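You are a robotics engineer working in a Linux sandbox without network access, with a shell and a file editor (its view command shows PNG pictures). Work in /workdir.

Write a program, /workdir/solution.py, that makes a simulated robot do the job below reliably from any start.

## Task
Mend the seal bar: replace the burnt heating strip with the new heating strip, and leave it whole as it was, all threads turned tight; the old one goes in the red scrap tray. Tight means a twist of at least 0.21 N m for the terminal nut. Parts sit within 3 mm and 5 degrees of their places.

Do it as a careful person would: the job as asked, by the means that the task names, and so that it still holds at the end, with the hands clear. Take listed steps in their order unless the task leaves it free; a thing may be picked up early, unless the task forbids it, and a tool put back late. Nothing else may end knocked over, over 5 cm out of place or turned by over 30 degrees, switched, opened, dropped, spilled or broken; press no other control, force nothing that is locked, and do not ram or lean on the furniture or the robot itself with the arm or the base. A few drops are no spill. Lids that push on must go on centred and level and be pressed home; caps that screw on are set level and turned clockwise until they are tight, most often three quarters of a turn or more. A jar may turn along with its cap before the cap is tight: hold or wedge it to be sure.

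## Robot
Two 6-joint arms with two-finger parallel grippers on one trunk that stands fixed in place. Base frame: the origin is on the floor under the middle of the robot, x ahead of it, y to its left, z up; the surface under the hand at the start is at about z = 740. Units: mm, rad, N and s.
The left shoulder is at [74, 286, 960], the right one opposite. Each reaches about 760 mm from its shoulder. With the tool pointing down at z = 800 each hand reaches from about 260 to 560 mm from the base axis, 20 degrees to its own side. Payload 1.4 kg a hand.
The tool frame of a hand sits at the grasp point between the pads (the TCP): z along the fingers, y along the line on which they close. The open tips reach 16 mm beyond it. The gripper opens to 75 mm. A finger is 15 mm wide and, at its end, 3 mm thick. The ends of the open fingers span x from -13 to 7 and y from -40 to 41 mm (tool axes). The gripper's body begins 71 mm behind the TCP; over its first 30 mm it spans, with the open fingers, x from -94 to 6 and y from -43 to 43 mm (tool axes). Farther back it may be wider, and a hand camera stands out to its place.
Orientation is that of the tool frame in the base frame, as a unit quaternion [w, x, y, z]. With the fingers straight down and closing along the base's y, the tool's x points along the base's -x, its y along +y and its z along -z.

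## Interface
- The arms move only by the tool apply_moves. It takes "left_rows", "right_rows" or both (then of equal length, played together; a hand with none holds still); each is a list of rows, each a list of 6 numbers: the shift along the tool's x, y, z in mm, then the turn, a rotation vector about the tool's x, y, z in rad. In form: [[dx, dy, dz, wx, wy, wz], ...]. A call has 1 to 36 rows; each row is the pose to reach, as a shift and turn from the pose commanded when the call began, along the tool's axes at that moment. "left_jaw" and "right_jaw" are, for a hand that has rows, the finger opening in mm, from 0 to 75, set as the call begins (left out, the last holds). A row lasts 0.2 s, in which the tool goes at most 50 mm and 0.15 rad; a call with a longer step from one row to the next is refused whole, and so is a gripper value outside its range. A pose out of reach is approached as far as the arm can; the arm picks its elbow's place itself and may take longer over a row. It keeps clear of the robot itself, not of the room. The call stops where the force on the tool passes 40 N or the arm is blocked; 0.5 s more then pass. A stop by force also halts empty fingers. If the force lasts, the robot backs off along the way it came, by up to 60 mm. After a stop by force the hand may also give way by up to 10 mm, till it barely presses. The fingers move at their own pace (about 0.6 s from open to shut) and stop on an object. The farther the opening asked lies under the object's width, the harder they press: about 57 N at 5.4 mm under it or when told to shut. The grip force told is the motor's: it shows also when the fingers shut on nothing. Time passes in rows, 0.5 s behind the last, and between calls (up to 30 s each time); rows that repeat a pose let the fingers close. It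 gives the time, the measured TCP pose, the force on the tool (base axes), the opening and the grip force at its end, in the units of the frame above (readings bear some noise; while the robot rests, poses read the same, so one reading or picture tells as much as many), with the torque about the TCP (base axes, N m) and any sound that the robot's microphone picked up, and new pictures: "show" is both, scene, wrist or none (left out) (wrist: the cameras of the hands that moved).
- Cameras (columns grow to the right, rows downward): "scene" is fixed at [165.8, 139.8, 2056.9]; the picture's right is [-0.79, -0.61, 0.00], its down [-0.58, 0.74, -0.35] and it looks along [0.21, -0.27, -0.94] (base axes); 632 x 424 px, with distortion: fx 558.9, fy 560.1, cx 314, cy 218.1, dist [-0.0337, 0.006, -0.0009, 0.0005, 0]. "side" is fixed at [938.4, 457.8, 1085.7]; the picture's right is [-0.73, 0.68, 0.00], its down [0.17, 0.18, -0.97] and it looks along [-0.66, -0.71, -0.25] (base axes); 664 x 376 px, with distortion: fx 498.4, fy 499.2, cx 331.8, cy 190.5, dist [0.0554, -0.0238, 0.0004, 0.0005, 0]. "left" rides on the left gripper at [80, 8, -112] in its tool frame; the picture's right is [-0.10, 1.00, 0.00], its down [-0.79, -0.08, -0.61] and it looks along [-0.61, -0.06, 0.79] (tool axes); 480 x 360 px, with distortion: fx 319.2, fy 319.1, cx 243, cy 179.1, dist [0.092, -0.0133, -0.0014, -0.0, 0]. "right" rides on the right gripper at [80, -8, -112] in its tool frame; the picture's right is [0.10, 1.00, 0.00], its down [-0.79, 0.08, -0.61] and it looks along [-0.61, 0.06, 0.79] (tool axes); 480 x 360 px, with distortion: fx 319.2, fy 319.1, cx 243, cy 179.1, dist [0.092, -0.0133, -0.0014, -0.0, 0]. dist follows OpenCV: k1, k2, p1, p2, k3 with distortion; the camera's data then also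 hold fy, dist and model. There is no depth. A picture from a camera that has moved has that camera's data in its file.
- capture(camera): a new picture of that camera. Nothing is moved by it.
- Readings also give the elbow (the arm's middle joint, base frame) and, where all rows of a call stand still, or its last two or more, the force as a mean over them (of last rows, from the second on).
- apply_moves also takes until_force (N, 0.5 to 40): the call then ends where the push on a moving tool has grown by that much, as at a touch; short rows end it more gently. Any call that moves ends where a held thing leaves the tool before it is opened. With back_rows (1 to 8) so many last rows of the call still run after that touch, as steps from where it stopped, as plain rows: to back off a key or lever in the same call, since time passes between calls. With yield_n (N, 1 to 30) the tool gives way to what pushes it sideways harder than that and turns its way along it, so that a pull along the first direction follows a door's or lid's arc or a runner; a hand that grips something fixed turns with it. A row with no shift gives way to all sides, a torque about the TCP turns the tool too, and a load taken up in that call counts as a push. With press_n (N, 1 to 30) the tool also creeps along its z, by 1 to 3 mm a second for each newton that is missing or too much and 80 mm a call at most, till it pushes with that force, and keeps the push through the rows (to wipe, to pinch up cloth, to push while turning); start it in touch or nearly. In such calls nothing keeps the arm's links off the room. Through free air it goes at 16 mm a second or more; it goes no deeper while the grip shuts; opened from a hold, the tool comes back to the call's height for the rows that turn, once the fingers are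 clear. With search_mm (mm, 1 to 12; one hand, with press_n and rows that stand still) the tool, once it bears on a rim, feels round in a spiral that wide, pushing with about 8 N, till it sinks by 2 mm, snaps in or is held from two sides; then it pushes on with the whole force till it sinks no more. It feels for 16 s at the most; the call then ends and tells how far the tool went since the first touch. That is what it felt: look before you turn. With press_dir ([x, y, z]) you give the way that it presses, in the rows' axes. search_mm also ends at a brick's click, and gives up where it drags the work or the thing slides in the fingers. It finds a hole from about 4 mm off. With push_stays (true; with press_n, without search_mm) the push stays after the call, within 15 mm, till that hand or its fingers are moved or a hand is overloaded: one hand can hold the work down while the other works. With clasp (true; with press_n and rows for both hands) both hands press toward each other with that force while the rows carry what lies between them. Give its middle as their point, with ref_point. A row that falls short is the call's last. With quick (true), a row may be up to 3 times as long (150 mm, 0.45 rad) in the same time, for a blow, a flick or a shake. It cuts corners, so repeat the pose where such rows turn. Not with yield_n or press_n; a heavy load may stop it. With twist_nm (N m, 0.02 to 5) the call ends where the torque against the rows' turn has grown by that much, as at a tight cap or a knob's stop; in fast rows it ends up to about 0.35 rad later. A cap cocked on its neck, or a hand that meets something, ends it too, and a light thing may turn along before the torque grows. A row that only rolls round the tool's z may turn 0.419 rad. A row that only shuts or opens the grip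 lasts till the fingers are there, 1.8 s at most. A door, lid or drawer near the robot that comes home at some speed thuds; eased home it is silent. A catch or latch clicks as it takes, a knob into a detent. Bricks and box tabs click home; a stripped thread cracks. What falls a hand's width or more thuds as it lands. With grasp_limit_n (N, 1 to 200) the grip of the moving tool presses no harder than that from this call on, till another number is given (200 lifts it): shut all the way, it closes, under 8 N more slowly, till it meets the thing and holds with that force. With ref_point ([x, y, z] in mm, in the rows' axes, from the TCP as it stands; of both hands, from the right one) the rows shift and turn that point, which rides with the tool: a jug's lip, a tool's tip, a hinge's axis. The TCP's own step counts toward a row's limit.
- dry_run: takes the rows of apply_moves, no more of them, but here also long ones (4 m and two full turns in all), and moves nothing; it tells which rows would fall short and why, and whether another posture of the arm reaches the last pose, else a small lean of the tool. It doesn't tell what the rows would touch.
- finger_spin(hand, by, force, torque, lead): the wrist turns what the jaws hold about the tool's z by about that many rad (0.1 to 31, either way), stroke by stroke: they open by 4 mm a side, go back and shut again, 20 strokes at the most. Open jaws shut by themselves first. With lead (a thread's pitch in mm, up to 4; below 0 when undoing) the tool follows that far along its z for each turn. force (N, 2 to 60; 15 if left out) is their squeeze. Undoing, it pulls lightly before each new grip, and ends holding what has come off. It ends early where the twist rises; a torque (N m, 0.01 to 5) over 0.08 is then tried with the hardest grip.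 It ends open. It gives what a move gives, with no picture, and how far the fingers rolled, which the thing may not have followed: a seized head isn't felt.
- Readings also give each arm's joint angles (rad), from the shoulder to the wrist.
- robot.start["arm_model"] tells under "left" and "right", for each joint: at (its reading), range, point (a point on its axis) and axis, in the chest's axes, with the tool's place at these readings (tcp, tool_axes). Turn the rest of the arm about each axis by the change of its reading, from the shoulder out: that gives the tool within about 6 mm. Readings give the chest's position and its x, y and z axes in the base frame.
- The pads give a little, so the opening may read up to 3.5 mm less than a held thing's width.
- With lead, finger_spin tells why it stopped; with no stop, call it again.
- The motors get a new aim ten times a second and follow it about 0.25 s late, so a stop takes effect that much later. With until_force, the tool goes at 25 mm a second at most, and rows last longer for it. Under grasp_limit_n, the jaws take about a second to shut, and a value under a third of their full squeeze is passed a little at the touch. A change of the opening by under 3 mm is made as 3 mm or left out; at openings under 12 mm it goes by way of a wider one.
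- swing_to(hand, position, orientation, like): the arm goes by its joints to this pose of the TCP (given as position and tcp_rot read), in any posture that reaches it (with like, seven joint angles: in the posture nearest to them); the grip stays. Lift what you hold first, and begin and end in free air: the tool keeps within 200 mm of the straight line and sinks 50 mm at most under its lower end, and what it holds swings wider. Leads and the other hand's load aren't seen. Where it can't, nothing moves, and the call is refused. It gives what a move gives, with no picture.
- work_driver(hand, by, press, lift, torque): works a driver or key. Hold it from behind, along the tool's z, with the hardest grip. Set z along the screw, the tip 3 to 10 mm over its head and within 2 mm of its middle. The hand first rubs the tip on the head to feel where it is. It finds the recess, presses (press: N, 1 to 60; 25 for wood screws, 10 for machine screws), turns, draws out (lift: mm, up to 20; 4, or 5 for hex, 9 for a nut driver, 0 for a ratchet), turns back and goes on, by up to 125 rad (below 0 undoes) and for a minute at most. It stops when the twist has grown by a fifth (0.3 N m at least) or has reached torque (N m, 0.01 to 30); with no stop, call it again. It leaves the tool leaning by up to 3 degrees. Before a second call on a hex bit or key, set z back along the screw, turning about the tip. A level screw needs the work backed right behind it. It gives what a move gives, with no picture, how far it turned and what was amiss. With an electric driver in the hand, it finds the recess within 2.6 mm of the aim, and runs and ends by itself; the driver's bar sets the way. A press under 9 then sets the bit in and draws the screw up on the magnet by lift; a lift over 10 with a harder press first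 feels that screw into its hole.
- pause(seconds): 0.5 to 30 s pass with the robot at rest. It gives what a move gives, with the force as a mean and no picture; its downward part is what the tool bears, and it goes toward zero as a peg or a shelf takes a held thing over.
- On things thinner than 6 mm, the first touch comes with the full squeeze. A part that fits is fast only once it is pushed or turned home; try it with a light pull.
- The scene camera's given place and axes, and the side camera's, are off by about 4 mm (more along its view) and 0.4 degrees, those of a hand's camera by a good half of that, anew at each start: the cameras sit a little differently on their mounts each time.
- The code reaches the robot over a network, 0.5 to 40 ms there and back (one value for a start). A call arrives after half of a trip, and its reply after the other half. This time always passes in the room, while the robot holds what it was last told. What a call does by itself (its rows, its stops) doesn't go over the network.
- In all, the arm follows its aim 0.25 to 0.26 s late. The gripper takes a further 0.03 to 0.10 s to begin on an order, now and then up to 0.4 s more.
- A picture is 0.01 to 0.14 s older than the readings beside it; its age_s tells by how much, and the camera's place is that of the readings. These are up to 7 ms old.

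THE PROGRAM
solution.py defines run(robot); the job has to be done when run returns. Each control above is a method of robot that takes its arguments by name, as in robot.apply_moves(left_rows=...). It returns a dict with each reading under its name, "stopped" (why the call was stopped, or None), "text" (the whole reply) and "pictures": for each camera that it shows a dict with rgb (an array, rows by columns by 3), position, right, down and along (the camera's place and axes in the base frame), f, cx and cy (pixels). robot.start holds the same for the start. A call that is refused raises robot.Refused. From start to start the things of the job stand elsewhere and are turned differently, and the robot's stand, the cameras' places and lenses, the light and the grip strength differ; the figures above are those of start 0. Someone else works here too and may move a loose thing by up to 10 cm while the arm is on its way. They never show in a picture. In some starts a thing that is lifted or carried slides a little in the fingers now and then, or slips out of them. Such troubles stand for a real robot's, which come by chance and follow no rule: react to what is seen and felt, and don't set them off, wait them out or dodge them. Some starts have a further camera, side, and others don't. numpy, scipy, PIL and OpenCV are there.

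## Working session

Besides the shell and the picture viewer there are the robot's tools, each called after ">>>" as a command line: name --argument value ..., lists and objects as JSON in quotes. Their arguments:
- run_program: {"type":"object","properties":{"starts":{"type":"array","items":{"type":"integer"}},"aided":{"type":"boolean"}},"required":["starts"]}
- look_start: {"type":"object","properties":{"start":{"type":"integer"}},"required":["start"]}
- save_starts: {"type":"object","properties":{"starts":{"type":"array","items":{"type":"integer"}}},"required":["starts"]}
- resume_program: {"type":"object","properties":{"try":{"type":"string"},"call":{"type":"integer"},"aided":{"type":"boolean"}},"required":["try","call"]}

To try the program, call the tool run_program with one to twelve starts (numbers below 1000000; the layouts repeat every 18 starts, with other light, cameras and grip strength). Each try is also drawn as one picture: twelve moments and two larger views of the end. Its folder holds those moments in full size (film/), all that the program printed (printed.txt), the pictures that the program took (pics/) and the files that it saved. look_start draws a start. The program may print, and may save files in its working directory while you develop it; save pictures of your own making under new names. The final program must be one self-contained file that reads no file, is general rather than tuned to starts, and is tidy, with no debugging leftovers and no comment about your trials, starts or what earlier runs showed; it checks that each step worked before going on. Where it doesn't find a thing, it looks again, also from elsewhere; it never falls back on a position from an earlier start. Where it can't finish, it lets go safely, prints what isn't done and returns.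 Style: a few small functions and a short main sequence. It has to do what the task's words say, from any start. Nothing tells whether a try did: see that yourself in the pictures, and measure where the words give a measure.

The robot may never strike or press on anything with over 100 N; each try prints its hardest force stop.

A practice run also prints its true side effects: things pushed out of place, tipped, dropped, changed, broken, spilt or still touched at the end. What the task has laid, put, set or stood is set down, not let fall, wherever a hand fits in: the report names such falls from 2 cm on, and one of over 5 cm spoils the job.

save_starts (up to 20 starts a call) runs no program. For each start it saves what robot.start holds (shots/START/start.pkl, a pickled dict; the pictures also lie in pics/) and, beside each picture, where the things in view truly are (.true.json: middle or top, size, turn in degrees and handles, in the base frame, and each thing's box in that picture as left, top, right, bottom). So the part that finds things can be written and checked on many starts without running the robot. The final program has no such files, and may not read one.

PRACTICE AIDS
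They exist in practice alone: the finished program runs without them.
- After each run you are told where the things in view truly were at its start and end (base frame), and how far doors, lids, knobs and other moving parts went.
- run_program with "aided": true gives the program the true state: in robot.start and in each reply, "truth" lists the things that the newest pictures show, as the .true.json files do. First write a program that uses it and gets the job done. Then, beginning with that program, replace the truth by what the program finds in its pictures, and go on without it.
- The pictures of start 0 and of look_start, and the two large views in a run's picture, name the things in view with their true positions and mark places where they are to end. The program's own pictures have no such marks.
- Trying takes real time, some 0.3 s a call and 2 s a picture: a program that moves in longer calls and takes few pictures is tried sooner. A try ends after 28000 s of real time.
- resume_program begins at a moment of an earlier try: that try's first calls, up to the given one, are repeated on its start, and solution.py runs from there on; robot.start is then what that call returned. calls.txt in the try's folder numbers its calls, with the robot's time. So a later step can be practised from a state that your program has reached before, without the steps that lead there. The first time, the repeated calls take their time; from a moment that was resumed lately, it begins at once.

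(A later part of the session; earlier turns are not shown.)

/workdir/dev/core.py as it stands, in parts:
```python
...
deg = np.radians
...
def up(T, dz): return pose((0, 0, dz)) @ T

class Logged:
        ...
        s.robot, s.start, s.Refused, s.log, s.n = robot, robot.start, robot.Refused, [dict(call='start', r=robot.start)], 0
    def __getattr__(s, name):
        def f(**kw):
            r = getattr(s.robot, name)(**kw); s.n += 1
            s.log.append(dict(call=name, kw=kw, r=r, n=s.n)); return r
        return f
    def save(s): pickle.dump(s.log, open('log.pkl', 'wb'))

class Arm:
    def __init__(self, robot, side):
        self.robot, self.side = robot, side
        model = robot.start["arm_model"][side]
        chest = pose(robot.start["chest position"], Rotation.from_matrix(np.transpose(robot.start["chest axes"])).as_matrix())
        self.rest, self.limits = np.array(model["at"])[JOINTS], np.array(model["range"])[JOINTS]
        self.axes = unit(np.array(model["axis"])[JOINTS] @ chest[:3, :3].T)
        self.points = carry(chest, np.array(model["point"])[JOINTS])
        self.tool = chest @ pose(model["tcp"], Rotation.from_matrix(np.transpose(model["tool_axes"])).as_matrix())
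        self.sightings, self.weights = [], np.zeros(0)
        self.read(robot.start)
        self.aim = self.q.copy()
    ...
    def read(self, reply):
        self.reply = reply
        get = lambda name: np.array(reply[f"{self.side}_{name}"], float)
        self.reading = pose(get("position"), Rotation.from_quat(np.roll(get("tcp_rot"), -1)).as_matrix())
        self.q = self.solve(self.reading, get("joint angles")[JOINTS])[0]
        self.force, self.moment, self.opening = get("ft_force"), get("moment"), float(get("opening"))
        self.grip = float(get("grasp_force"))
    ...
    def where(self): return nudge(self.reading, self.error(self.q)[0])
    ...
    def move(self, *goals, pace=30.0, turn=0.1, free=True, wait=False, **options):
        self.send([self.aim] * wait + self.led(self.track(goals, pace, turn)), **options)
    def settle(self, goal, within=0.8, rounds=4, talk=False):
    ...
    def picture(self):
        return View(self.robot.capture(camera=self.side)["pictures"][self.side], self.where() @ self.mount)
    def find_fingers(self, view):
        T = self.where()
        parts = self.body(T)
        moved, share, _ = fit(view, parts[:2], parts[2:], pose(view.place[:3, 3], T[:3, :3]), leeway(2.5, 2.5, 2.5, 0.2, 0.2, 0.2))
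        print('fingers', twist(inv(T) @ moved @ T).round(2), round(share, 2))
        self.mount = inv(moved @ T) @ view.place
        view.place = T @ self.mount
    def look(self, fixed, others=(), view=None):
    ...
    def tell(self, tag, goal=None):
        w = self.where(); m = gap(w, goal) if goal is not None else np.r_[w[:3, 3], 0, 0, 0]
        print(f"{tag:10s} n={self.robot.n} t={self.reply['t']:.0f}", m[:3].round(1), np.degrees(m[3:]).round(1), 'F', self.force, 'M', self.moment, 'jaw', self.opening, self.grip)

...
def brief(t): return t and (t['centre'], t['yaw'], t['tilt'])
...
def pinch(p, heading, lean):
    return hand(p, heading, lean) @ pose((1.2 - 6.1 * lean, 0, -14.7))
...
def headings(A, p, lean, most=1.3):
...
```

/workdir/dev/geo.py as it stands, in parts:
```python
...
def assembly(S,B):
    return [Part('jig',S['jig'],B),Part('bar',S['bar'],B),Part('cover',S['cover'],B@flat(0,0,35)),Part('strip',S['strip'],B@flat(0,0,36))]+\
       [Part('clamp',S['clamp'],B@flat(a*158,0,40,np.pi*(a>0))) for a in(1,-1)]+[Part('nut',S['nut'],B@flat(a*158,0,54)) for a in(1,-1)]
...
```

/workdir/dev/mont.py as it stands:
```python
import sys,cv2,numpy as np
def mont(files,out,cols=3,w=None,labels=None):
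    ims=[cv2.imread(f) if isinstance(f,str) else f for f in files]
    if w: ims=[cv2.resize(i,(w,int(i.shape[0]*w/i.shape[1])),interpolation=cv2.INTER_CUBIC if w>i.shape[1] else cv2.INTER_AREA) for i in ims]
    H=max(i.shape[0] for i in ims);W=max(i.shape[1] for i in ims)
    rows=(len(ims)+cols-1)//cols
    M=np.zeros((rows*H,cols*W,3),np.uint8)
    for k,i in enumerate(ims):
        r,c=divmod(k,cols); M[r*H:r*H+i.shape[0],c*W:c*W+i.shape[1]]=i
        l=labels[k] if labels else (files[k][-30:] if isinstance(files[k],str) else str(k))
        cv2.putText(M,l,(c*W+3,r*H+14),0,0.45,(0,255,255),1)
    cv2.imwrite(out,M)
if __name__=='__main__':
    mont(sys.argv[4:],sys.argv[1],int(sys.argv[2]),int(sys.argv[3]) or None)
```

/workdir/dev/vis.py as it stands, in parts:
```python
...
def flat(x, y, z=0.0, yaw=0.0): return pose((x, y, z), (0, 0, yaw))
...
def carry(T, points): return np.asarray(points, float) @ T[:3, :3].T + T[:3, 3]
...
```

```bash
cd /workdir/runs/006_start4; cat printed.txt | head -70; ls . pics | head -80
```

```text
0.582235194154587 1.3000000000000005
fingers [-2.41  1.21  1.08  0.   -0.    0.  ] 0.8
look n=2 share 0.80 surprise [-5.7 -2.7  1.6] [ 2.3  0.9 -4.2] sd [13.  13.3 10.1]
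look n=4 share 0.78 surprise [ 0.5 -1.3 -0.9] [ 0.1  0.  -0.2] sd [2.5 2.6 2.8]
look n=6 share 0.67 surprise [ 3.1 -1.   0.9] [-0.2 -0.  -0.4] sd [3.1 2.9 3.9]
look n=8 share 0.61 surprise [-1.1  4.1 -0.2] [ 0.3 -0.1  0.7] sd [2.7 2.7 3.5]
look n=10 share 0.57 surprise [-1.7  2.2  0. ] [-0.1 -0.   0.3] sd [0.8 0.8 0.8]
   settle [ 1.1 -1.4 -0.7] [-0.2  0.2 -0.2] e [ -2.9   8.9 -14.2  10.4   1.7   0.5] lag [-2.6 15.8 -8.9  7.   4.8  5. ]
   settle [ 1.3 -0.7  1.5] [ 0.3 -0.4 -0.1] e [ -2.9  -9.9  12.8 -11.6  -0.1  -1.3] lag [-5.   4.9  4.9 -5.6  3.7  1.7]
   settle [ 0.4 -0.3  2.4] [ 0.2 -0.3 -0.1] e [ -0.8 -10.5  10.5  -6.2   1.2   1.2] lag [ -4.7 -15.4  14.3 -10.8   3.9  -2.3]
   settle [ 1.4 -0.2  3. ] [ 0.1 -0.1  0.1] e [ -2.2   0.6 -12.8   8.8  -1.2  -4.1] lag [ -4.7 -13.8   0.5  -1.    0.3  -0.6]
   settle [1.9 0.9 2.4] [ 0.1 -0.4 -0.1] e [ 0.2  0.1 -9.1  2.   2.8  2. ] lag [ -3.5 -10.2 -12.3   4.1   4.3  -1.5]
   settle [-0.2 -1.4 -3.8] [-0.1  0.1  0.2] e [ -2.1  -0.4  16.  -14.9  -0.4  -5.8] lag [ -3.5   6.6  20.5 -17.9   4.6  -0.8]
   settle [ 0.2 -0.1  0.6] [-0.1 -0.   0.1] e [ 0.2  1.6 -5.3  4.4  1.6 -0.9] lag [ -2.3   6.6  14.2 -12.5   5.3  -4.4]
look n=17 share 0.62 surprise [-1.   0.7  0.4] [-0.2 -0.2 -0. ] sd [0.7 0.7 0.6]
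grip       n=18 t=20 [-0.7 -0.4 -0.3] [-0.1 -0.2 -0.1] F [-1.1  0.2  2. ] M [ 0.07 -0.14 -0.03] jaw 26.8 49.8
turned     n=19 t=25 [-0.4 -0.1  0.5] [-0.3 -0.2  0.2] F [-8.6 -3.  -2.3] M [ 0.01 -0.25 -0.07] jaw 26.8 49.6
   nut ([480.0, -24.0, 802.0], 14.0, 0) clamp [('end clamp', ([475.0, -29.0, 787.0], -137.0, 0)), ('end clamp', ([262.0, -242.0, 787.0], 45.0, 0))]
grip       n=22 t=31 [-0.3  0.4  1.4] [ 0.2 -0.1  0.2] F [-1.2 -1.3  0.1] M [0.02 0.12 0.05] jaw 26.8 50.2
turned     n=23 t=36 [-0.8  1.9  2. ] [0.2 0.2 0.6] F [-6.6 -3.4 -2.9] M [ 0.1  -0.29  0.  ] jaw 26.8 49.9
grip       n=25 t=42 [-0.5  0.6  2.3] [ 0.1 -0.1  0.1] F [ 0.1 -0.1  0.2] M [-0.05  0.14 -0.01] jaw 26.8 49.7
turned     n=26 t=46 [-0.6  1.6  2.9] [0.  0.  0.3] F [-8.3 -3.4 -2. ] M [-0.01 -0.14 -0.07] jaw 26.8 50.4
grip       n=28 t=53 [-0.5  0.5  1.7] [0.3 0.1 0.2] F [-3.4 -2.4  0.5] M [0.03 0.03 0.04] jaw 26.8 49.7
turned     n=29 t=57 [-0.8  1.7  2.3] [-0.1 -0.   0.5] F [-8.2 -3.7 -2.4] M [ 0.13 -0.33 -0.07] jaw 26.7 50.1
   nut ([480.0, -24.0, 804.0], 103.0, 0) clamp [('end clamp', ([474.0, -30.0, 787.0], -141.0, 0)), ('end clamp', ([262.0, -242.0, 787.0], 45.0, 0))]
grip       n=32 t=63 [-0.1  0.6  1.9] [ 0.3 -0.2  0. ] F [-1.5 -0.6  0.9] M [-0.2   0.31  0.03] jaw 26.7 49.6
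turned     n=33 t=68 [-0.8  2.1  2.6] [0.3 0.3 0.3] F [-8.2 -3.2 -3.1] M [ 0.12 -0.23 -0.09] jaw 26.7 50.5
grip       n=35 t=74 [-0.5  0.5  2.5] [ 0.1 -0.2 -0.1] F [-0.6 -1.7  0.6] M [ 0.13 -0.07  0.07] jaw 26.7 50.0
turned     n=36 t=79 [-0.5  2.   3.3] [ 0.4 -0.   0.1] F [-0.4  0.7 -2. ] M [ 0.04 -0.17 -0.06] jaw 26.7 50.0
grip       n=38 t=85 [0.2 0.1 1.3] [ 0.  -0.   0.1] F [-0.4 -1.4 -0.4] M [0.04 0.06 0.  ] jaw 26.7 49.6
turned     n=39 t=89 [-1.   2.4  2.3] [0.2 0.2 0.4] F [-6.3 -3.4 -2.3] M [ 0.07 -0.24 -0.08] jaw 26.7 50.0
   nut ([480.0, -24.0, 805.0], -168.0, 0) clamp [('end clamp', ([474.0, -25.0, 787.0], -165.0, 0)), ('end clamp', ([262.0, -242.0, 787.0], 45.0, 0))]
grip       n=42 t=96 [-0.4  0.6  2. ] [ 0.2 -0.2 -0. ] F [-2.7 -2.7  0.4] M [-0.02  0.    0.06] jaw 26.7 50.1
turned     n=43 t=100 [-0.9  2.2  3. ] [0.6 0.1 0.1] F [-6.7 -2.9 -2.9] M [ 0.06 -0.18 -0.06] jaw 26.6 49.7
grip       n=45 t=106 [-0.2  0.3  1.8] [ 0.4 -0.3  0.1] F [-1.3 -1.5  0.7] M [0.04 0.03 0.  ] jaw 26.6 49.7
turned     n=46 t=111 [-0.8  2.7  3. ] [0.5 0.1 0.2] F [-0.4  1.1 -2.3] M [ 0.03 -0.13 -0.03] jaw 26.6 49.8
grip       n=48 t=117 [-0.   0.4  1.4] [ 0.3  0.  -0. ] F [-1.2 -0.5  0.6] M [ 0.09 -0.15  0.04] jaw 26.6 50.0
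turned     n=49 t=122 [-0.7  2.2  2.1] [0.3 0.2 0.2] F [-6.5 -2.1 -2.8] M [ 0.08 -0.16 -0.04] jaw 26.6 50.0
   nut ([480.0, -24.0, 806.0], -80.0, 0) clamp [('end clamp', ([474.0, -24.0, 787.0], -169.0, 0)), ('end clamp', ([262.0, -242.0, 787.0], 45.0, 0))]
grip       n=52 t=128 [-0.1  0.4  1.9] [ 0.1 -0.1  0.2] F [-3.5 -3.1  0.1] M [0.01 0.04 0.03] jaw 26.6 49.9
turned     n=53 t=132 [-0.9  2.4  2.9] [ 0.3  0.2 -0.1] F [-6.1 -3.4 -0.9] M [ 0.06 -0.16 -0.02] jaw 26.6 49.5
grip       n=55 t=138 [0.2 0.1 1.6] [ 0.1 -0.2 -0.2] F [-2.6 -3.9  0.7] M [-0.08  0.23  0.03] jaw 26.6 49.8
turned     n=56 t=143 [-0.9  2.2  2.4] [0.4 0.2 0.2] F [-6.3 -1.9 -3.2] M [-0.02 -0.12 -0.08] jaw 26.4 49.7
grip       n=58 t=149 [0.1 0.4 1.3] [ 0.2 -0.1  0.2] F [-1.1 -1.   0.6] M [-0.02  0.07  0.04] jaw 26.6 50.7
turned     n=59 t=154 [-1.2  2.4  2.2] [0.3 0.2 0.2] F [-6.6 -1.7 -2.6] M [ 0.01 -0.17 -0.05] jaw 26.2 50.1
   nut ([480.0, -24.0, 807.0], 7.0, 0) clamp [('end clamp', ([473.0, -24.0, 787.0], -168.0, 2)), ('end clamp', ([262.0, -242.0, 787.0], 45.0, 0))]
grip       n=62 t=160 [-0.1  0.5  2.1] [0.3 0.1 0.1] F [-1.5 -1.2  0.3] M [-0.02  0.    0.04] jaw 26.2 50.0
turned     n=63 t=164 [-0.5  2.1  2.7] [0.6 0.2 0.4] F [-7.5 -3.2 -1.3] M [ 0.02 -0.08 -0.09] jaw 26.2 50.1
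grip       n=65 t=170 [-0.3  0.5  2. ] [ 0.4 -0.3  0. ] F [-2.7 -2.1 -0.1] M [0.07 0.   0.01] jaw 26.2 50.5
turned     n=66 t=175 [-0.5  1.4  5.8] [0.4 0.1 0.1] F [-6.8 -3.5 -1. ] M [-0.02 -0.04 -0.08] jaw 26.2 50.1
free? 14
lift       n=67 t=177 [479.  -26.8 838.8] [0. 0. 0.] F [ 1.4  1.  -1.9] M [0.02 0.01 0.02] jaw 26.2 49.9
Traceback (most recent call last):
  File "solution.py", line 37, in run
    print([(t['name'],brief(t)) for t in r['truth']])
                      ~~~~~^^^
  File "/workdir/dev/core.py", line 177, in brief
    def brief(t): return t and (t['centre'], t['yaw'], t['tilt'])
                                ~^^^^^^^^^^
KeyError: 'centre'
.:
calls.txt
film
film.png
log.pkl
ov_002.png
ov_004.png
ov_006.png
ov_008.png
ov_010.png
ov_017.png
pics
printed.txt
solution.py

pics:
000_left.json
000_left.png
000_right.json
000_right.png
000_scene.json
000_scene.png
000_side.json
000_side.png
002_right.json
002_right.png
004_right.json
004_right.png
007_right.json
007_right.png
010_right.json
010_right.png
012_right.json
012_right.png
020_right.json
020_right.png
026_right.json
026_right.png
042_right.json
042_right.png
058_right.json
058_right.png
072_right.json
072_right.png
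085_right.json
085_right.png
093_right.json
093_right.png
```

View /workdir/runs/006_start4/film.png

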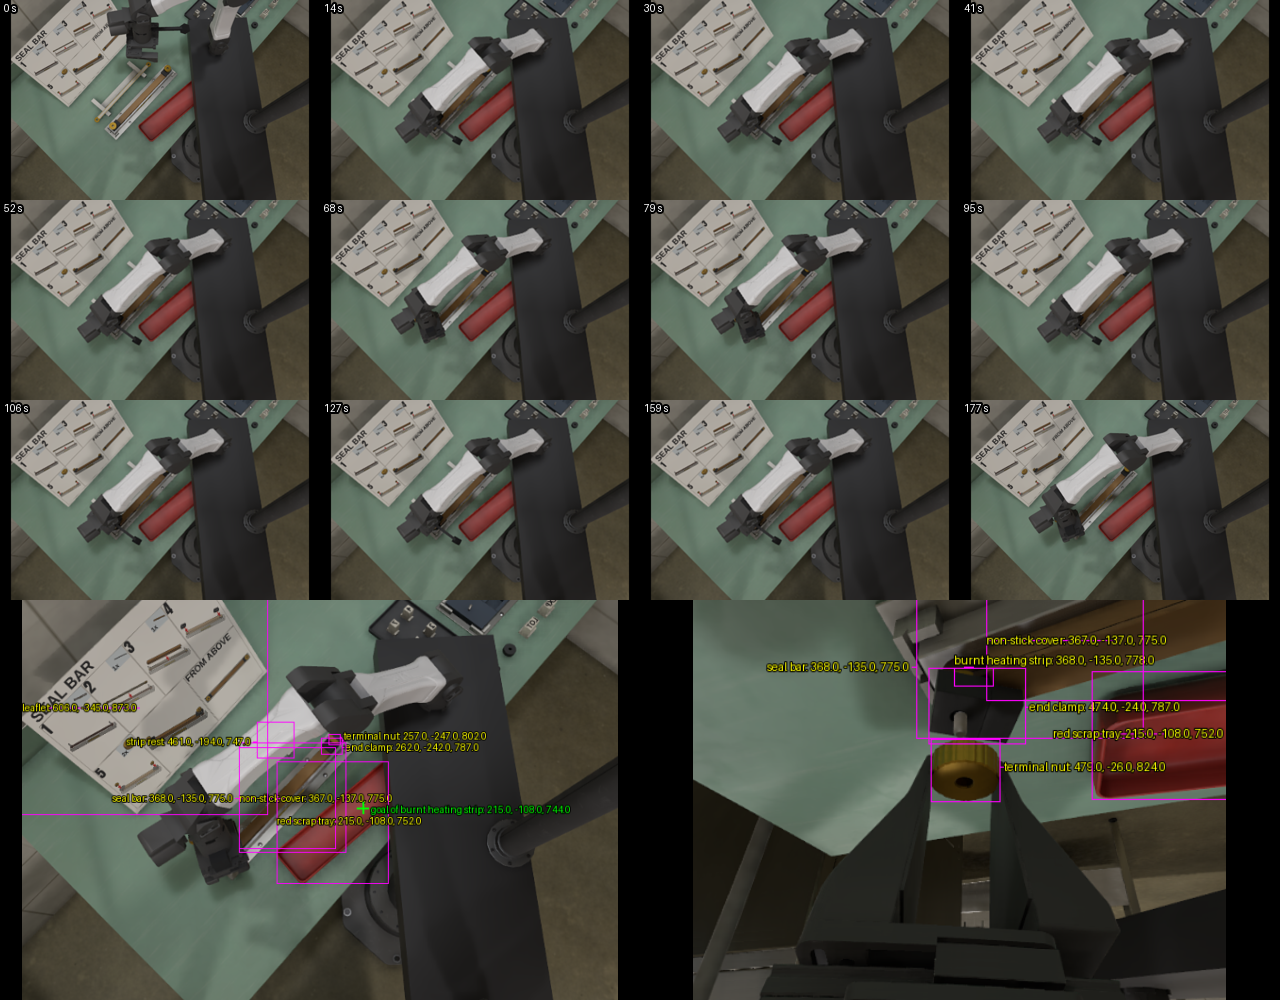

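```bash
cd /workdir/runs/006_start4; python ../../dev/mont.py /workdir/view/m1.png 3 520 ov_017.png pics/026_right.png pics/042_right.png pics/058_right.png pics/072_right.png pics/093_right.png; cat ../../dev/zoom.py; ls film
```

```text
import sys,cv2,numpy as np
sys.path.insert(0,'/workdir/dev')
from mont import mont
def crop(f,x0,y0,x1,y1,k=4,flip=True,gain=None):
    im=cv2.imread(f)[y0:y1,x0:x1]
    im=cv2.resize(im,None,fx=k,fy=k,interpolation=cv2.INTER_CUBIC)
    if gain: im=(255*(im/255.)**gain).astype(np.uint8)
    return im[::-1,::-1].copy() if flip else im
00_0s.png
01_14s.png
02_30s.png
03_41s.png
04_52s.png
05_68s.png
06_79s.png
07_95s.png
08_106s.png
09_127s.png
10_159s.png
11_177s.png
```

View /workdir/view/m1.png

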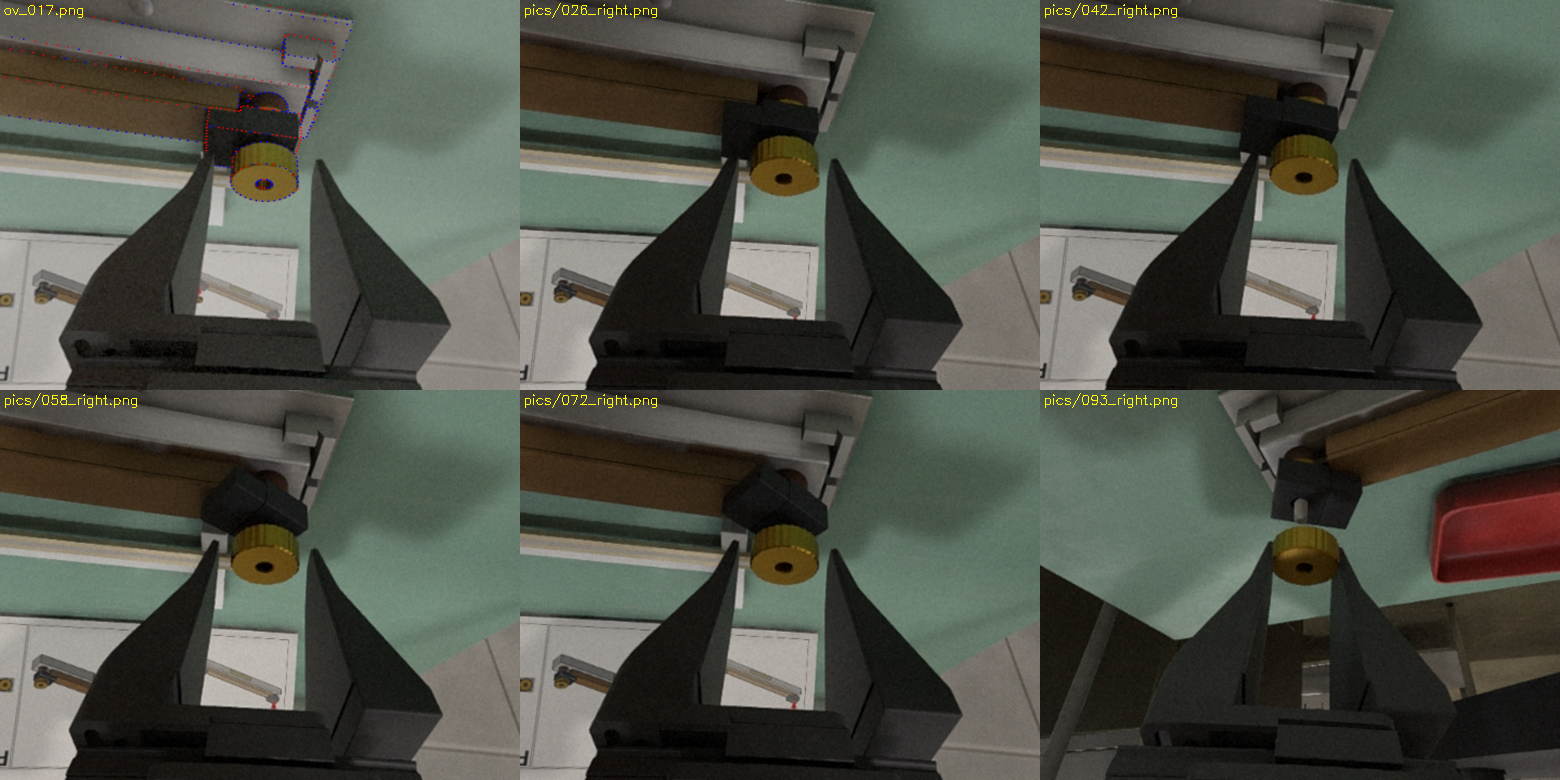

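```bash
cd /workdir/dev; python - <<'E'
s=open('core.py').read()
s=s.replace("def brief(t): return t and (t['centre'], t['yaw'], t['tilt'])","def brief(t): return t and (t.get('centre'), t.get('yaw'), t.get('tilt'))")
s=s.replace("""    def save(s): pickle.dump(s.log, open('log.pkl', 'wb'))""","""    def save(s): pickle.dump(s.log, open('log.pkl', 'wb'))
    def __reduce__(s): return (type(None), ())
    def check(s, *state):
        pickle.dump(state, open(f'ck_{s.n}.pkl', 'wb')); print('checkpoint', s.n)
    def restore(s, run, n):
        s.n = n
        state = pickle.load(open(f'/workdir/runs/{run}/ck_{n}.pkl', 'rb'))
        for x in state:
            if isinstance(x, Arm): x.robot = s
        return state
    def truths(s, *names):
        r = [l['r'] for l in s.log if 'truth' in l['r'] and l['r'].get('pictures')][-1]
        return [(t['name'][:9], *brief(t)) for t in r['truth'] if any(n in t['name'] for n in names)]""")
s=s.replace("    def __getattr__(s, name):\n","    def __getattr__(s, name):\n        if name.startswith('__'): raise AttributeError(name)\n")
open('core.py','w').write(s)
E
cat > ../solution.py <<'E'
import sys,os,time
sys.path.insert(0,'/workdir/dev')
from core import *
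def run(robot):
    robot=Logged(robot)
    try:
        A=Arm(robot,'right')
        B=flat(368.4,-135.1,740,deg(-135))
        parts=assembly(S,B)
        P=carry(B,[-158,0,60.5])
        lean=deg(30)
        mid,half=headings(A,P,lean,1.19);print(mid,half)
        A.move(pinch(P+[-60,-40,110],mid,lean),jaw=44)
        v=A.picture();A.find_fingers(v);A.look(parts,view=v)
        for h,z in ((mid,50),(mid+half,30),(mid-half,30),(mid-half,16)):
            A.move(pinch(P+[0,0,z],h,lean));A.look(parts)
        A.move(pinch(P,mid-half,lean),pace=6)
        A.settle(pinch(P,mid-half,lean),talk=True)
        A.look(parts)
        z=0
        for k in range(17):
            arc=[pinch(P+[0,0,z+.4*(i+1)/18],mid-half+half*2*(i+1)/18,lean) for i in range(18)]
            A.move(*arc,turn=.14,jaw=15,wait=True,show='wrist')
            A.tell('turned',pinch(P+[0,0,z],mid+half,lean));print('     ',robot.truths('clamp','nut'))
            z+=2*half/6.283
            if k==16: break
            arc=[pinch(P+[0,0,z],mid+half-half*2*i/18,lean) for i in range(19)]
            if k%4==3:
                for j in range(0,19,3):
                    A.move(*arc[j:j+3],turn=.14,jaw=40,wait=j==0);A.tell('   part',arc[j:j+3][-1])
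                A.picture()
            else: A.move(*arc,turn=.14,jaw=40,wait=True,show='wrist')
            A.tell('back',arc[-1]);print('     ',robot.truths('clamp','nut'))
        A.move(up(A.where(),20),pace=5);A.tell('lift')
        A.picture();print('     ',robot.truths('clamp','nut'))
        robot.check(A,B)
    finally:
        robot.save()
E
```

```text
(no output)
```

>>> run_program --starts '[4]' --aided true

```text
start 4: the program ran to its end; ended at 185 s after 76 calls; force stops 0; side effects: sb nut is still touched; picture: runs/007_start4/film.png
truly, at the start (base frame, mm): new heating strip middle [443.0, -176.0, 756.0], turned -134.0 degrees; non-stick cover middle [368.0, -135.0, 775.0], turned -135.0 degrees; end clamp middle [475.0, -29.0, 787.0], turned -135.0 degrees; end clamp middle [262.0, -242.0, 787.0], turned 45.0 degrees; terminal nut middle [480.0, -23.0, 802.0], turned -135.0 degrees; terminal nut middle [257.0, -247.0, 802.0], turned -135.0 degrees; scrap top [215.0, -108.0, 744.0], turned -142.0 degrees; seal bar middle [368.0, -135.0, 775.0], turned -135.0 degrees; red scrap tray middle [215.0, -108.0, 752.0], turned -142.0 degrees; strip rest middle [461.0, -194.0, 747.0], turned -134.0 degrees; leaflet middle [606.0, -345.0, 873.0], turned -132.0 degrees; figure seven type block middle [104.0, -525.0, 761.0], turned -135.0 degrees; type tray middle [16.0, -473.0, 746.0], turned -135.0 degrees; figure two type block middle [22.0, -514.0, 761.0], turned -135.0 degrees; figure four type block middle [68.0, -561.0, 761.0], turned -135.0 degrees
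truly, at the end (base frame, mm): new heating strip middle [443.0, -176.0, 756.0], turned -134.0 degrees; non-stick cover middle [369.0, -136.0, 775.0], turned -135.0 degrees; end clamp middle [475.0, -28.0, 787.0], turned -146.0 degrees; end clamp middle [262.0, -241.0, 787.0], turned 45.0 degrees; terminal nut middle [478.0, -24.0, 819.0], turned 57.0 degrees; terminal nut middle [257.0, -247.0, 802.0], turned -135.0 degrees; scrap top [215.0, -108.0, 744.0], turned -142.0 degrees; seal bar middle [369.0, -135.0, 775.0], turned -135.0 degrees; strip rest middle [461.0, -194.0, 747.0], turned -134.0 degrees; red scrap tray middle [215.0, -108.0, 752.0], turned -142.0 degrees; leaflet middle [606.0, -345.0, 873.0], turned -132.0 degrees
lamp', [475.0, -28.0, 787.0], -145.0, 0), ('end clamp', [262.0, -241.0, 787.0], 45.0, 0), ('terminal ', [480.0, -23.0, 808.0], 139.0, 0), ('terminal ', [257.0, -247.0, 802.0], -135.0, 0)]
back       n=64 t=166 [-0.3  0.5  2.1] [ 0.3 -0.1  0.3] F [-4.  -3.3  0.6] M [0.02 0.01 0.05] jaw 39.8 0.2
      [('end clamp', [475.0, -28.0, 787.0], -145.0, 0), ('end clamp', [262.0, -241.0, 787.0], 45.0, 0), ('terminal ', [480.0, -23.0, 808.0], 139.0, 0), ('terminal ', [257.0, -247.0, 802.0], -135.0, 0)]
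turned     n=65 t=171 [-0.2  1.8  3.2] [0.2 0.1 0.2] F [-6.  -2.4 -0.1] M [-0.01 -0.06 -0.04] jaw 26.7 49.8
      [('end clamp', [475.0, -28.0, 787.0], -145.0, 0), ('end clamp', [262.0, -242.0, 787.0], 45.0, 0), ('terminal ', [481.0, -24.0, 808.0], -83.0, 1), ('terminal ', [257.0, -247.0, 802.0], -135.0, 0)]
   part    n=66 t=173 [-0.1  0.2 -2. ] [-0.   0.2  0.2] F [ 7.4  3.2 -0.2] M [-0.08  0.01  0.05] jaw 39.8 0.1
   part    n=67 t=174 [-0.6  0.  -3.1] [-0.1  0.5  0.2] F [ 4.7  1.2 -0.6] M [0.   0.02 0.07] jaw 39.8 0.1
   part    n=68 t=175 [-0.8  0.1 -4.1] [-0.4  0.5 -0.2] F [4.1 2.1 0. ] M [0.   0.04 0.05] jaw 39.8 0.1
   part    n=69 t=176 [ 0.   1.  -0.4] [-0.2 -0.   0.2] F [-2.  -2.6  0.1] M [ 0.   -0.04  0.04] jaw 39.8 0.1
   part    n=70 t=177 [0.4 1.1 1.1] [ 0.  -0.1  0.2] F [-3.2 -3.3  0.5] M [0.06 0.02 0.06] jaw 39.8 0.1
   part    n=71 t=178 [0.5 1.7 2. ] [ 0.2 -0.4  0.1] F [-4.4 -4.7  0.1] M [ 0.   -0.02  0.04] jaw 39.8 0.1
   part    n=72 t=179 [-0.1  1.8  2.4] [ 0.1 -0.1  0. ] F [-5.4 -5.  -0.4] M [0.07 0.02 0.05] jaw 39.8 0.0
back       n=73 t=179 [-0.1  1.8  2.4] [ 0.1 -0.1  0. ] F [-5.4 -5.  -0.4] M [0.07 0.02 0.05] jaw 39.8 0.0
      [('end clamp', [475.0, -28.0, 787.0], -146.0, 0), ('end clamp', [262.0, -242.0, 787.0], 45.0, 0), ('terminal ', [481.0, -24.0, 808.0], -83.0, 0), ('terminal ', [257.0, -247.0, 802.0], -135.0, 0)]
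turned     n=74 t=184 [-0.2  1.7  3.8] [ 0.2 -0.4 -0.1] F [-5.8 -2.4  0.7] M [ 0.01 -0.02 -0.04] jaw 26.1 50.0
      [('end clamp', [475.0, -28.0, 787.0], -146.0, 0), ('end clamp', [262.0, -241.0, 787.0], 45.0, 0), ('terminal ', [481.0, -23.0, 808.0], 57.0, 0), ('terminal ', [257.0, -247.0, 802.0], -135.0, 0)]
lift       n=75 t=185 [479.  -27.8 836.5] [0. 0. 0.] F [-1.1 -1.3 -2. ] M [ 0.   -0.01 -0.04] jaw 26.1 49.8
      [('end clamp', [475.0, -28.0, 787.0], -146.0, 0), ('end clamp', [262.0, -241.0, 787.0], 45.0, 0), ('terminal ', [478.0, -24.0, 819.0], 57.0, 1), ('terminal ', [257.0, -247.0, 802.0], -135.0, 0)]
checkpoint 76
```

```bash
cd /workdir/runs/007_start4; cut -c1-190 printed.txt | sed "s/'end clamp', //g; s/'terminal ', //g; s/\.0//g"
```

```text
0.582235194154587 1.2000000000000004
fingers [-2.35  1.19  11  0.   -0.    0.  ] 0.64
look n=2 share 0.82 surprise [-8.  -3.6  3. ] [ 2.4  1.2 -3.4] sd [13.  13.2 10.7]
look n=4 share 0.85 surprise [ 1.1 -1.3 -2.2] [0.4 0.1 0.2] sd [2.5 2.6 2.7]
look n=6 share 0.68 surprise [ 4.2 -2.1  0.4] [-0.3  0.3 -0.7] sd [3.3 2.9 4.1]
look n=8 share 0.65 surprise [-2.1  6.1 -0.7] [ 0.1 -0.5  0.6] sd [2.7 2.8 3.6]
look n=10 share 0.62 surprise [-1.   2.3 -0.3] [-0.4 -0.3  0.1] sd [0.7 0.7 0.6]
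   settle [-0.1 -0.9 -3.2] [-0.1  0.1 -0.3] e [-1.4  4.9  3.3 -3.9 -0.2  3.5] lag [-4.4 11.9  7.8 -6.9 -5.2 -1.5]
   settle [ 0.2 -0.4 -0.4] [-0.   0.1  0. ] e [-0.9  0.6  0.3 -0.7 -0.3 -1.6] lag [-4.3 11.5  7.  -6.6 -3.7  1.9]
look n=13 share 0.59 surprise [-0.1 -0.1 -0.7] [-0.3 -0.3 -0.4] sd [0.7 0.7 0.6]
turned     n=14 t=21 [-0.5  0.6  0.7] [ 0.3 -0.  -0. ] F [-7.3 -3.1 -0.6] M [ 06 -0.15 -05] jaw 26.2 50.1
      [([475, -29, 787], -135, 0), ([262, -241, 787], 45, 0), ([480, -23, 802], 0, 0), ([257, -247, 802], -1
back       n=15 t=26 [-1.1  0.7  1.8] [0.5 0.  0.3] F [-4.  -4.2  0.7] M [07 0.   04] jaw 40.4 0.1
      [([475, -29, 787], -137, 0), ([262, -241, 787], 45, 0), ([480, -23, 802], 0, 0), ([257, -247, 802], -1
turned     n=16 t=30 [-0.7  1.7  3.4] [ 0.3 -0.2  0.2] F [-7.4 -1.8 -0.3] M [-05  02 -06] jaw 26.7 50.3
      [([475, -29, 787], -137, 0), ([262, -242, 787], 45, 0), ([480, -23, 803], 139, 0), ([257, -247, 802], 
back       n=17 t=35 [-0.1  0.4  1.7] [0.3 0.  0.2] F [-4.1 -5.1  0. ] M [ 04 -02  03] jaw 39.8 0
      [([474, -29, 787], -141, 0), ([262, -242, 787], 45, 0), ([480, -23, 803], 139, 0), ([257, -247, 802], 
turned     n=18 t=40 [-0.7  1.9  3.7] [ 0.5  0.  -0.3] F [-4.7 -1.6 -0.3] M [ 0.1   03 -03] jaw 26.7 49.9
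      [([474, -29, 787], -141, 0), ([262, -242, 787], 45, 0), ([480, -24, 803], -84, 0), ([256, -247, 802], 
back       n=19 t=45 [-0.1  1.   1.9] [ 0.4 -0.4  0.1] F [-3.8 -4.6 -0.6] M [ 08 -04  04] jaw 39.8 0.1
      [([474, -29, 787], -141, 0), ([262, -242, 787], 45, 0), ([480, -24, 803], -83, 0), ([257, -247, 802], 
turned     n=20 t=49 [-0.7  2.1  3.8] [ 0.3 -0.4  0.2] F [-5.4 -2.   1.6] M [-0.13  0.19 -05] jaw 26.2 50.2
      [([474, -29, 787], -141, 0), ([262, -242, 787], 45, 0), ([480, -23, 803], 56, 0), ([257, -247, 802], -
   part    n=21 t=51 [-0.2 -1.1 -2.7] [-0.2  0.5 -0.2] F [0.6 0.1 0.2] M [02 0.   05] jaw 40.2 0.1
   part    n=22 t=52 [-1.   0.1 -4.2] [-0.2  0.5  0.1] F [ 3.1  1.3 -1.1] M [01 05 04] jaw 40.2 0.1
   part    n=23 t=53 [-0.9 -0.8 -3.7] [-0.5  0.7  0. ] F [ 2.1  1.  -0.2] M [-01  01  04] jaw 40.2 0.1
   part    n=24 t=54 [-2.  -0.6 -3.4] [-0.2  0.4  0.2] F [-0.9 -1.4  0.6] M [04 01 04] jaw 40.2 0.1
   part    n=25 t=55 [-0.4  0.8  1. ] [ 0.2 -0.3  0.3] F [-4.5 -4.2  0.2] M [ 07 -02  0.1 ] jaw 40.2 0
   part    n=26 t=56 [-0.1  0.4  1.3] [ 0.2 -0.   0.3] F [-5.3 -5.  -0.2] M [ 04 -04  06] jaw 40.2 0
   part    n=27 t=57 [-0.1  0.6  2.2] [0.5 0.1 0.2] F [-5.1 -5.   0.1] M [ 04 -01  04] jaw 40.2 0.1
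back       n=28 t=57 [-0.1  0.6  2.2] [0.5 0.1 0.2] F [-5.1 -5.   0.1] M [ 04 -01  04] jaw 40.2 0.1
      [([474, -29, 787], -141, 0), ([262, -242, 787], 45, 0), ([480, -23, 803], 56, 0), ([257, -247, 802], -
turned     n=29 t=62 [-0.8  2.4  3.6] [ 0.3 -0.1  0.4] F [-7.6 -3.6 -0.3] M [ 0.1  -0.1  -08] jaw 26.8 50
      [([474, -29, 787], -141, 0), ([262, -242, 787], 45, 0), ([480, -23, 804], -165, 0), ([257, -247, 802],
back       n=30 t=66 [-0.3  0.6  1.7] [0.3 0.  0.2] F [-4.9 -4.9 -0.9] M [ 01 -03 -01] jaw 39.9 0
      [([474, -29, 787], -141, 0), ([262, -242, 787], 45, 0), ([480, -23, 804], -165, 0), ([257, -247, 802],
turned     n=31 t=71 [-0.7  1.6  3.1] [0.3 0.  0.1] F [-8.9 -3.3 -0.1] M [ 0.   -0.22 -09] jaw 26.4 50.3
      [([474, -29, 787], -141, 0), ([262, -242, 787], 45, 0), ([480, -24, 804], -28, 0), ([257, -247, 802], 
back       n=32 t=76 [-0.2  1.1  2. ] [-0.1  0.1  0.2] F [-4.4 -4.2  0. ] M [08 03 03] jaw 40.4 0.1
      [([474, -29, 787], -140, 0), ([262, -242, 787], 45, 0), ([480, -24, 804], -28, 0), ([257, -247, 802], 
turned     n=33 t=80 [-0.6  1.9  3.9] [ 0.4 -0.1  0.2] F [-8.4 -4.1  1.1] M [ 0.22 -0.37  01] jaw 26.6 49.4
      [([475, -29, 787], -140, 0), ([262, -242, 787], 45, 0), ([480, -24, 805], 112, 0), ([257, -247, 802], 
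back       n=34 t=85 [-0.1  0.2  2.1] [ 0.4 -0.3  0.2] F [-4.2 -5.9 -0.4] M [05 03 07] jaw 39.4 0
      [([474, -28, 787], -144, 0), ([262, -242, 787], 45, 0), ([480, -23, 805], 112, 0), ([257, -247, 802], 
turned     n=35 t=90 [-0.8  2.   3.9] [ 0.5 -0.1  0.1] F [-6.9 -2.1  0.7] M [-08 -05 -09] jaw 26.8 50.1
      [([474, -29, 787], -144, 0), ([262, -242, 787], 45, 0), ([480, -24, 805], -110, 0), ([257, -247, 802],
   part    n=36 t=91 [-1.2 -0.6 -3. ] [-0.1  0.4  0.2] F [4.1 2.6 0.1] M [-03  03  05] jaw 39.9 0.1
   part    n=37 t=92 [-1.2 -0.1 -3.1] [-0.1  0.4  0. ] F [ 5.3  2.1 -0.5] M [0.   04 08] jaw 39.9 0.1
   part    n=38 t=94 [-1.1 -0.  -3.9] [-0.4  0.5  0. ] F [1.2 0.8 0.2] M [01 0.   06] jaw 39.9 0.1
   part    n=39 t=95 [-0.2  0.7  0.1] [0.  0.3 0.3] F [-1.3 -1.8 -0.9] M [ 04 -02  05] jaw 39.9 0
   part    n=40 t=96 [0.8 0.9 2. ] [ 0.3 -0.4  0. ] F [-2.4 -2.7  0. ] M [ 04 -01  04] jaw 39.9 0
   part    n=41 t=97 [0.1 1.3 2.1] [ 0.4 -0.   0.2] F [-3.7 -4.1  0.1] M [03 0.   07] jaw 39.9 0
   part    n=42 t=98 [-0.4  0.5  2.4] [-0.1  0.1  0. ] F [-5.8 -5.3  0.1] M [05 01 01] jaw 39.9 0
back       n=43 t=98 [-0.4  0.5  2.4] [-0.1  0.1  0. ] F [-5.8 -5.3  0.1] M [05 01 01] jaw 39.9 0
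      [([475, -28, 787], -146, 0), ([262, -242, 787], 45, 0), ([480, -24, 805], -110, 0), ([257, -247, 802],
turned     n=44 t=102 [-0.6  1.5  4.1] [ 0.3 -0.   0.1] F [-6.7 -2.3 -0.3] M [ 05 -0.1  -05] jaw 26.1 50.1
      [([475, -28, 787], -146, 0), ([262, -242, 787], 45, 0), ([480, -24, 805], 28, 0), ([257, -247, 802], -
back       n=45 t=107 [-0.5  0.2  2.2] [-0.  -0.3 -0. ] F [-3.4 -4.  -0.2] M [06 04 02] jaw 40 0
      [([475, -28, 787], -146, 0), ([262, -242, 787], 45, 0), ([480, -24, 805], 28, 0), ([257, -247, 802], -
turned     n=46 t=112 [-0.5  1.7  3.5] [ 0.3 -0.1  0.2] F [-7.7 -2.8 -0.2] M [-02 -0.25 -0.1 ] jaw 26.8 50.2
      [([475, -28, 787], -146, 0), ([262, -242, 787], 45, 0), ([480, -24, 806], 167, 0), ([257, -247, 802], 
back       n=47 t=116 [0.1 1.  2.2] [0.3 0.  0.2] F [-4.5 -3.8 -0.5] M [02 01 03] jaw 39.8 0
      [([475, -28, 787], -146, 0), ([262, -242, 787], 45, 0), ([480, -24, 806], 167, 0), ([257, -247, 802], 
turned     n=48 t=121 [-0.5  2.1  4.1] [ 0.4  0.1 -0.2] F [-6.3 -1.8  0.5] M [ 03 -0.1  -06] jaw 26.6 50.3
      [([475, -28, 787], -146, 0), ([262, -242, 787], 45, 0), ([480, -23, 806], -55, 0), ([257, -247, 802], 
back       n=49 t=126 [-0.1  0.7  2.2] [ 0.3 -0.1  0.3] F [-6.6 -4.9  0. ] M [06 0.   03] jaw 39.6 0
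      [([475, -28, 787], -146, 0), ([262, -242, 787], 45, 0), ([480, -23, 806], -55, 0), ([257, -247, 802], 
turned     n=50 t=131 [-0.2  1.8  4.1] [ 0.5 -0.2  0. ] F [-9.1 -3.1 -0.2] M [ 0.24 -0.36 -06] jaw 26.2 50.3
      [([475, -28, 787], -146, 0), ([262, -241, 787], 45, 0), ([480, -23, 807], 84, 0), ([257, -247, 802], -
   part    n=51 t=132 [-1.1 -0.4 -3.6] [-0.2  0.8  0.2] F [ 1.5 -0.1  0.5] M [01 05 05] jaw 40.4 0
   part    n=52 t=133 [-0.7  0.3 -3.5] [-0.   0.3  0.1] F [ 5.3  2.6 -0.9] M [03 05 0.1 ] jaw 40.4 0.1
   part    n=53 t=134 [-1.2  0.4 -3.6] [-0.4  0.6  0.1] F [ 2.9  1.6 -0.7] M [0.   05 08] jaw 40.4 0
   part    n=54 t=135 [-0.8 -0.  -1.1] [-0.3  0.2  0.2] F [-2.5 -2.5 -0.1] M [-01  0.    04] jaw 40.4 0.1
   part    n=55 t=136 [0.8 1.  1.8] [ 0.1 -0.4  0.2] F [-4.7 -4.7 -0.2] M [ 08 -01  06] jaw 40.4 0.1
   part    n=56 t=138 [-0.1  0.9  2. ] [ 0.3 -0.   0.3] F [-4.6 -3.8 -0.5] M [04 05 05] jaw 40.4 0
   part    n=57 t=138 [-0.7  0.5  2.3] [ 0.2 -0.2  0. ] F [-3.7 -4.1 -0.7] M [04 02 02] jaw 40.4 0.1
back       n=58 t=138 [-0.7  0.5  2.3] [ 0.2 -0.2  0. ] F [-3.7 -4.1 -0.7] M [04 02 02] jaw 40.4 0.1
      [([475, -28, 787], -146, 0), ([262, -241, 787], 45, 0), ([480, -23, 806], 84, 0), ([257, -247, 802], -
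turned     n=59 t=143 [-0.3  1.7  3.9] [ 0.4 -0.  -0. ] F [-7.4 -2.8  0.7] M [-08 -0.12 -06] jaw 26.8 49.7
      [([475, -28, 787], -146, 0), ([262, -242, 787], 45, 0), ([480, -23, 807], -138, 0), ([257, -247, 802],
back       n=60 t=148 [0.2 0.9 2.3] [0.2 0.  0.3] F [-2.4 -3.3 -0.4] M [03 0.   03] jaw 39.9 0
      [([475, -28, 787], -145, 0), ([262, -242, 787], 45, 0), ([480, -23, 807], -137, 0), ([257, -247, 802],
turned     n=61 t=152 [-0.7  2.6  4.1] [0.3 0.1 0. ] F [-6.4 -2.8 -0.1] M [ 03 -0.12 -07] jaw 26.1 50.2
      [([475, -28, 787], -145, 0), ([262, -241, 787], 45, 0), ([480, -23, 807], 0, 0), ([257, -247, 802], -1
back       n=62 t=157 [-0.2  0.5  2.2] [0.3 0.  0.1] F [-5.5 -4.5  0.2] M [04 01 03] jaw 40 0.1
      [([475, -28, 787], -145, 0), ([262, -241, 787], 45, 0), ([480, -23, 807], 0, 0), ([257, -247, 802], -1
turned     n=63 t=162 [-0.4  2.4  3.3] [ 0.3 -0.1 -0.2] F [-9.4 -4.   0.7] M [ 0.19 -0.36 -08] jaw 26.7 50.4
      [([475, -28, 787], -145, 0), ([262, -241, 787], 45, 0), ([480, -23, 808], 139, 0), ([257, -247, 802], 
back       n=64 t=166 [-0.3  0.5  2.1] [ 0.3 -0.1  0.3] F [-4.  -3.3  0.6] M [02 01 05] jaw 39.8 0.2
      [([475, -28, 787], -145, 0), ([262, -241, 787], 45, 0), ([480, -23, 808], 139, 0), ([257, -247, 802], 
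turned     n=65 t=171 [-0.2  1.8  3.2] [0.2 0.1 0.2] F [-6.  -2.4 -0.1] M [-01 -06 -04] jaw 26.7 49.8
      [([475, -28, 787], -145, 0), ([262, -242, 787], 45, 0), ([481, -24, 808], -83, 1), ([257, -247, 802], 
   part    n=66 t=173 [-0.1  0.2 -2. ] [-0.   0.2  0.2] F [ 7.4  3.2 -0.2] M [-08  01  05] jaw 39.8 0.1
   part    n=67 t=174 [-0.6  0.  -3.1] [-0.1  0.5  0.2] F [ 4.7  1.2 -0.6] M [0.   02 07] jaw 39.8 0.1
   part    n=68 t=175 [-0.8  0.1 -4.1] [-0.4  0.5 -0.2] F [4.1 2.1 0. ] M [0.   04 05] jaw 39.8 0.1
   part    n=69 t=176 [ 0.   1.  -0.4] [-0.2 -0.   0.2] F [-2.  -2.6  0.1] M [ 0.   -04  04] jaw 39.8 0.1
   part    n=70 t=177 [0.4 1.1 1.1] [ 0.  -0.1  0.2] F [-3.2 -3.3  0.5] M [06 02 06] jaw 39.8 0.1
   part    n=71 t=178 [0.5 1.7 2. ] [ 0.2 -0.4  0.1] F [-4.4 -4.7  0.1] M [ 0.   -02  04] jaw 39.8 0.1
   part    n=72 t=179 [-0.1  1.8  2.4] [ 0.1 -0.1  0. ] F [-5.4 -5.  -0.4] M [07 02 05] jaw 39.8 0
back       n=73 t=179 [-0.1  1.8  2.4] [ 0.1 -0.1  0. ] F [-5.4 -5.  -0.4] M [07 02 05] jaw 39.8 0
      [([475, -28, 787], -146, 0), ([262, -242, 787], 45, 0), ([481, -24, 808], -83, 0), ([257, -247, 802], 
turned     n=74 t=184 [-0.2  1.7  3.8] [ 0.2 -0.4 -0.1] F [-5.8 -2.4  0.7] M [ 01 -02 -04] jaw 26.1 50
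      [([475, -28, 787], -146, 0), ([262, -241, 787], 45, 0), ([481, -23, 808], 57, 0), ([257, -247, 802], -
lift       n=75 t=185 [479.  -27.8 836.5] [0. 0. 0.] F [-1.1 -1.3 -2. ] M [ 0.   -01 -04] jaw 26.1 49.8
      [([475, -28, 787], -146, 0), ([262, -241, 787], 45, 0), ([478, -24, 819], 57, 1), ([257, -247, 802], -
checkpoint 76
```

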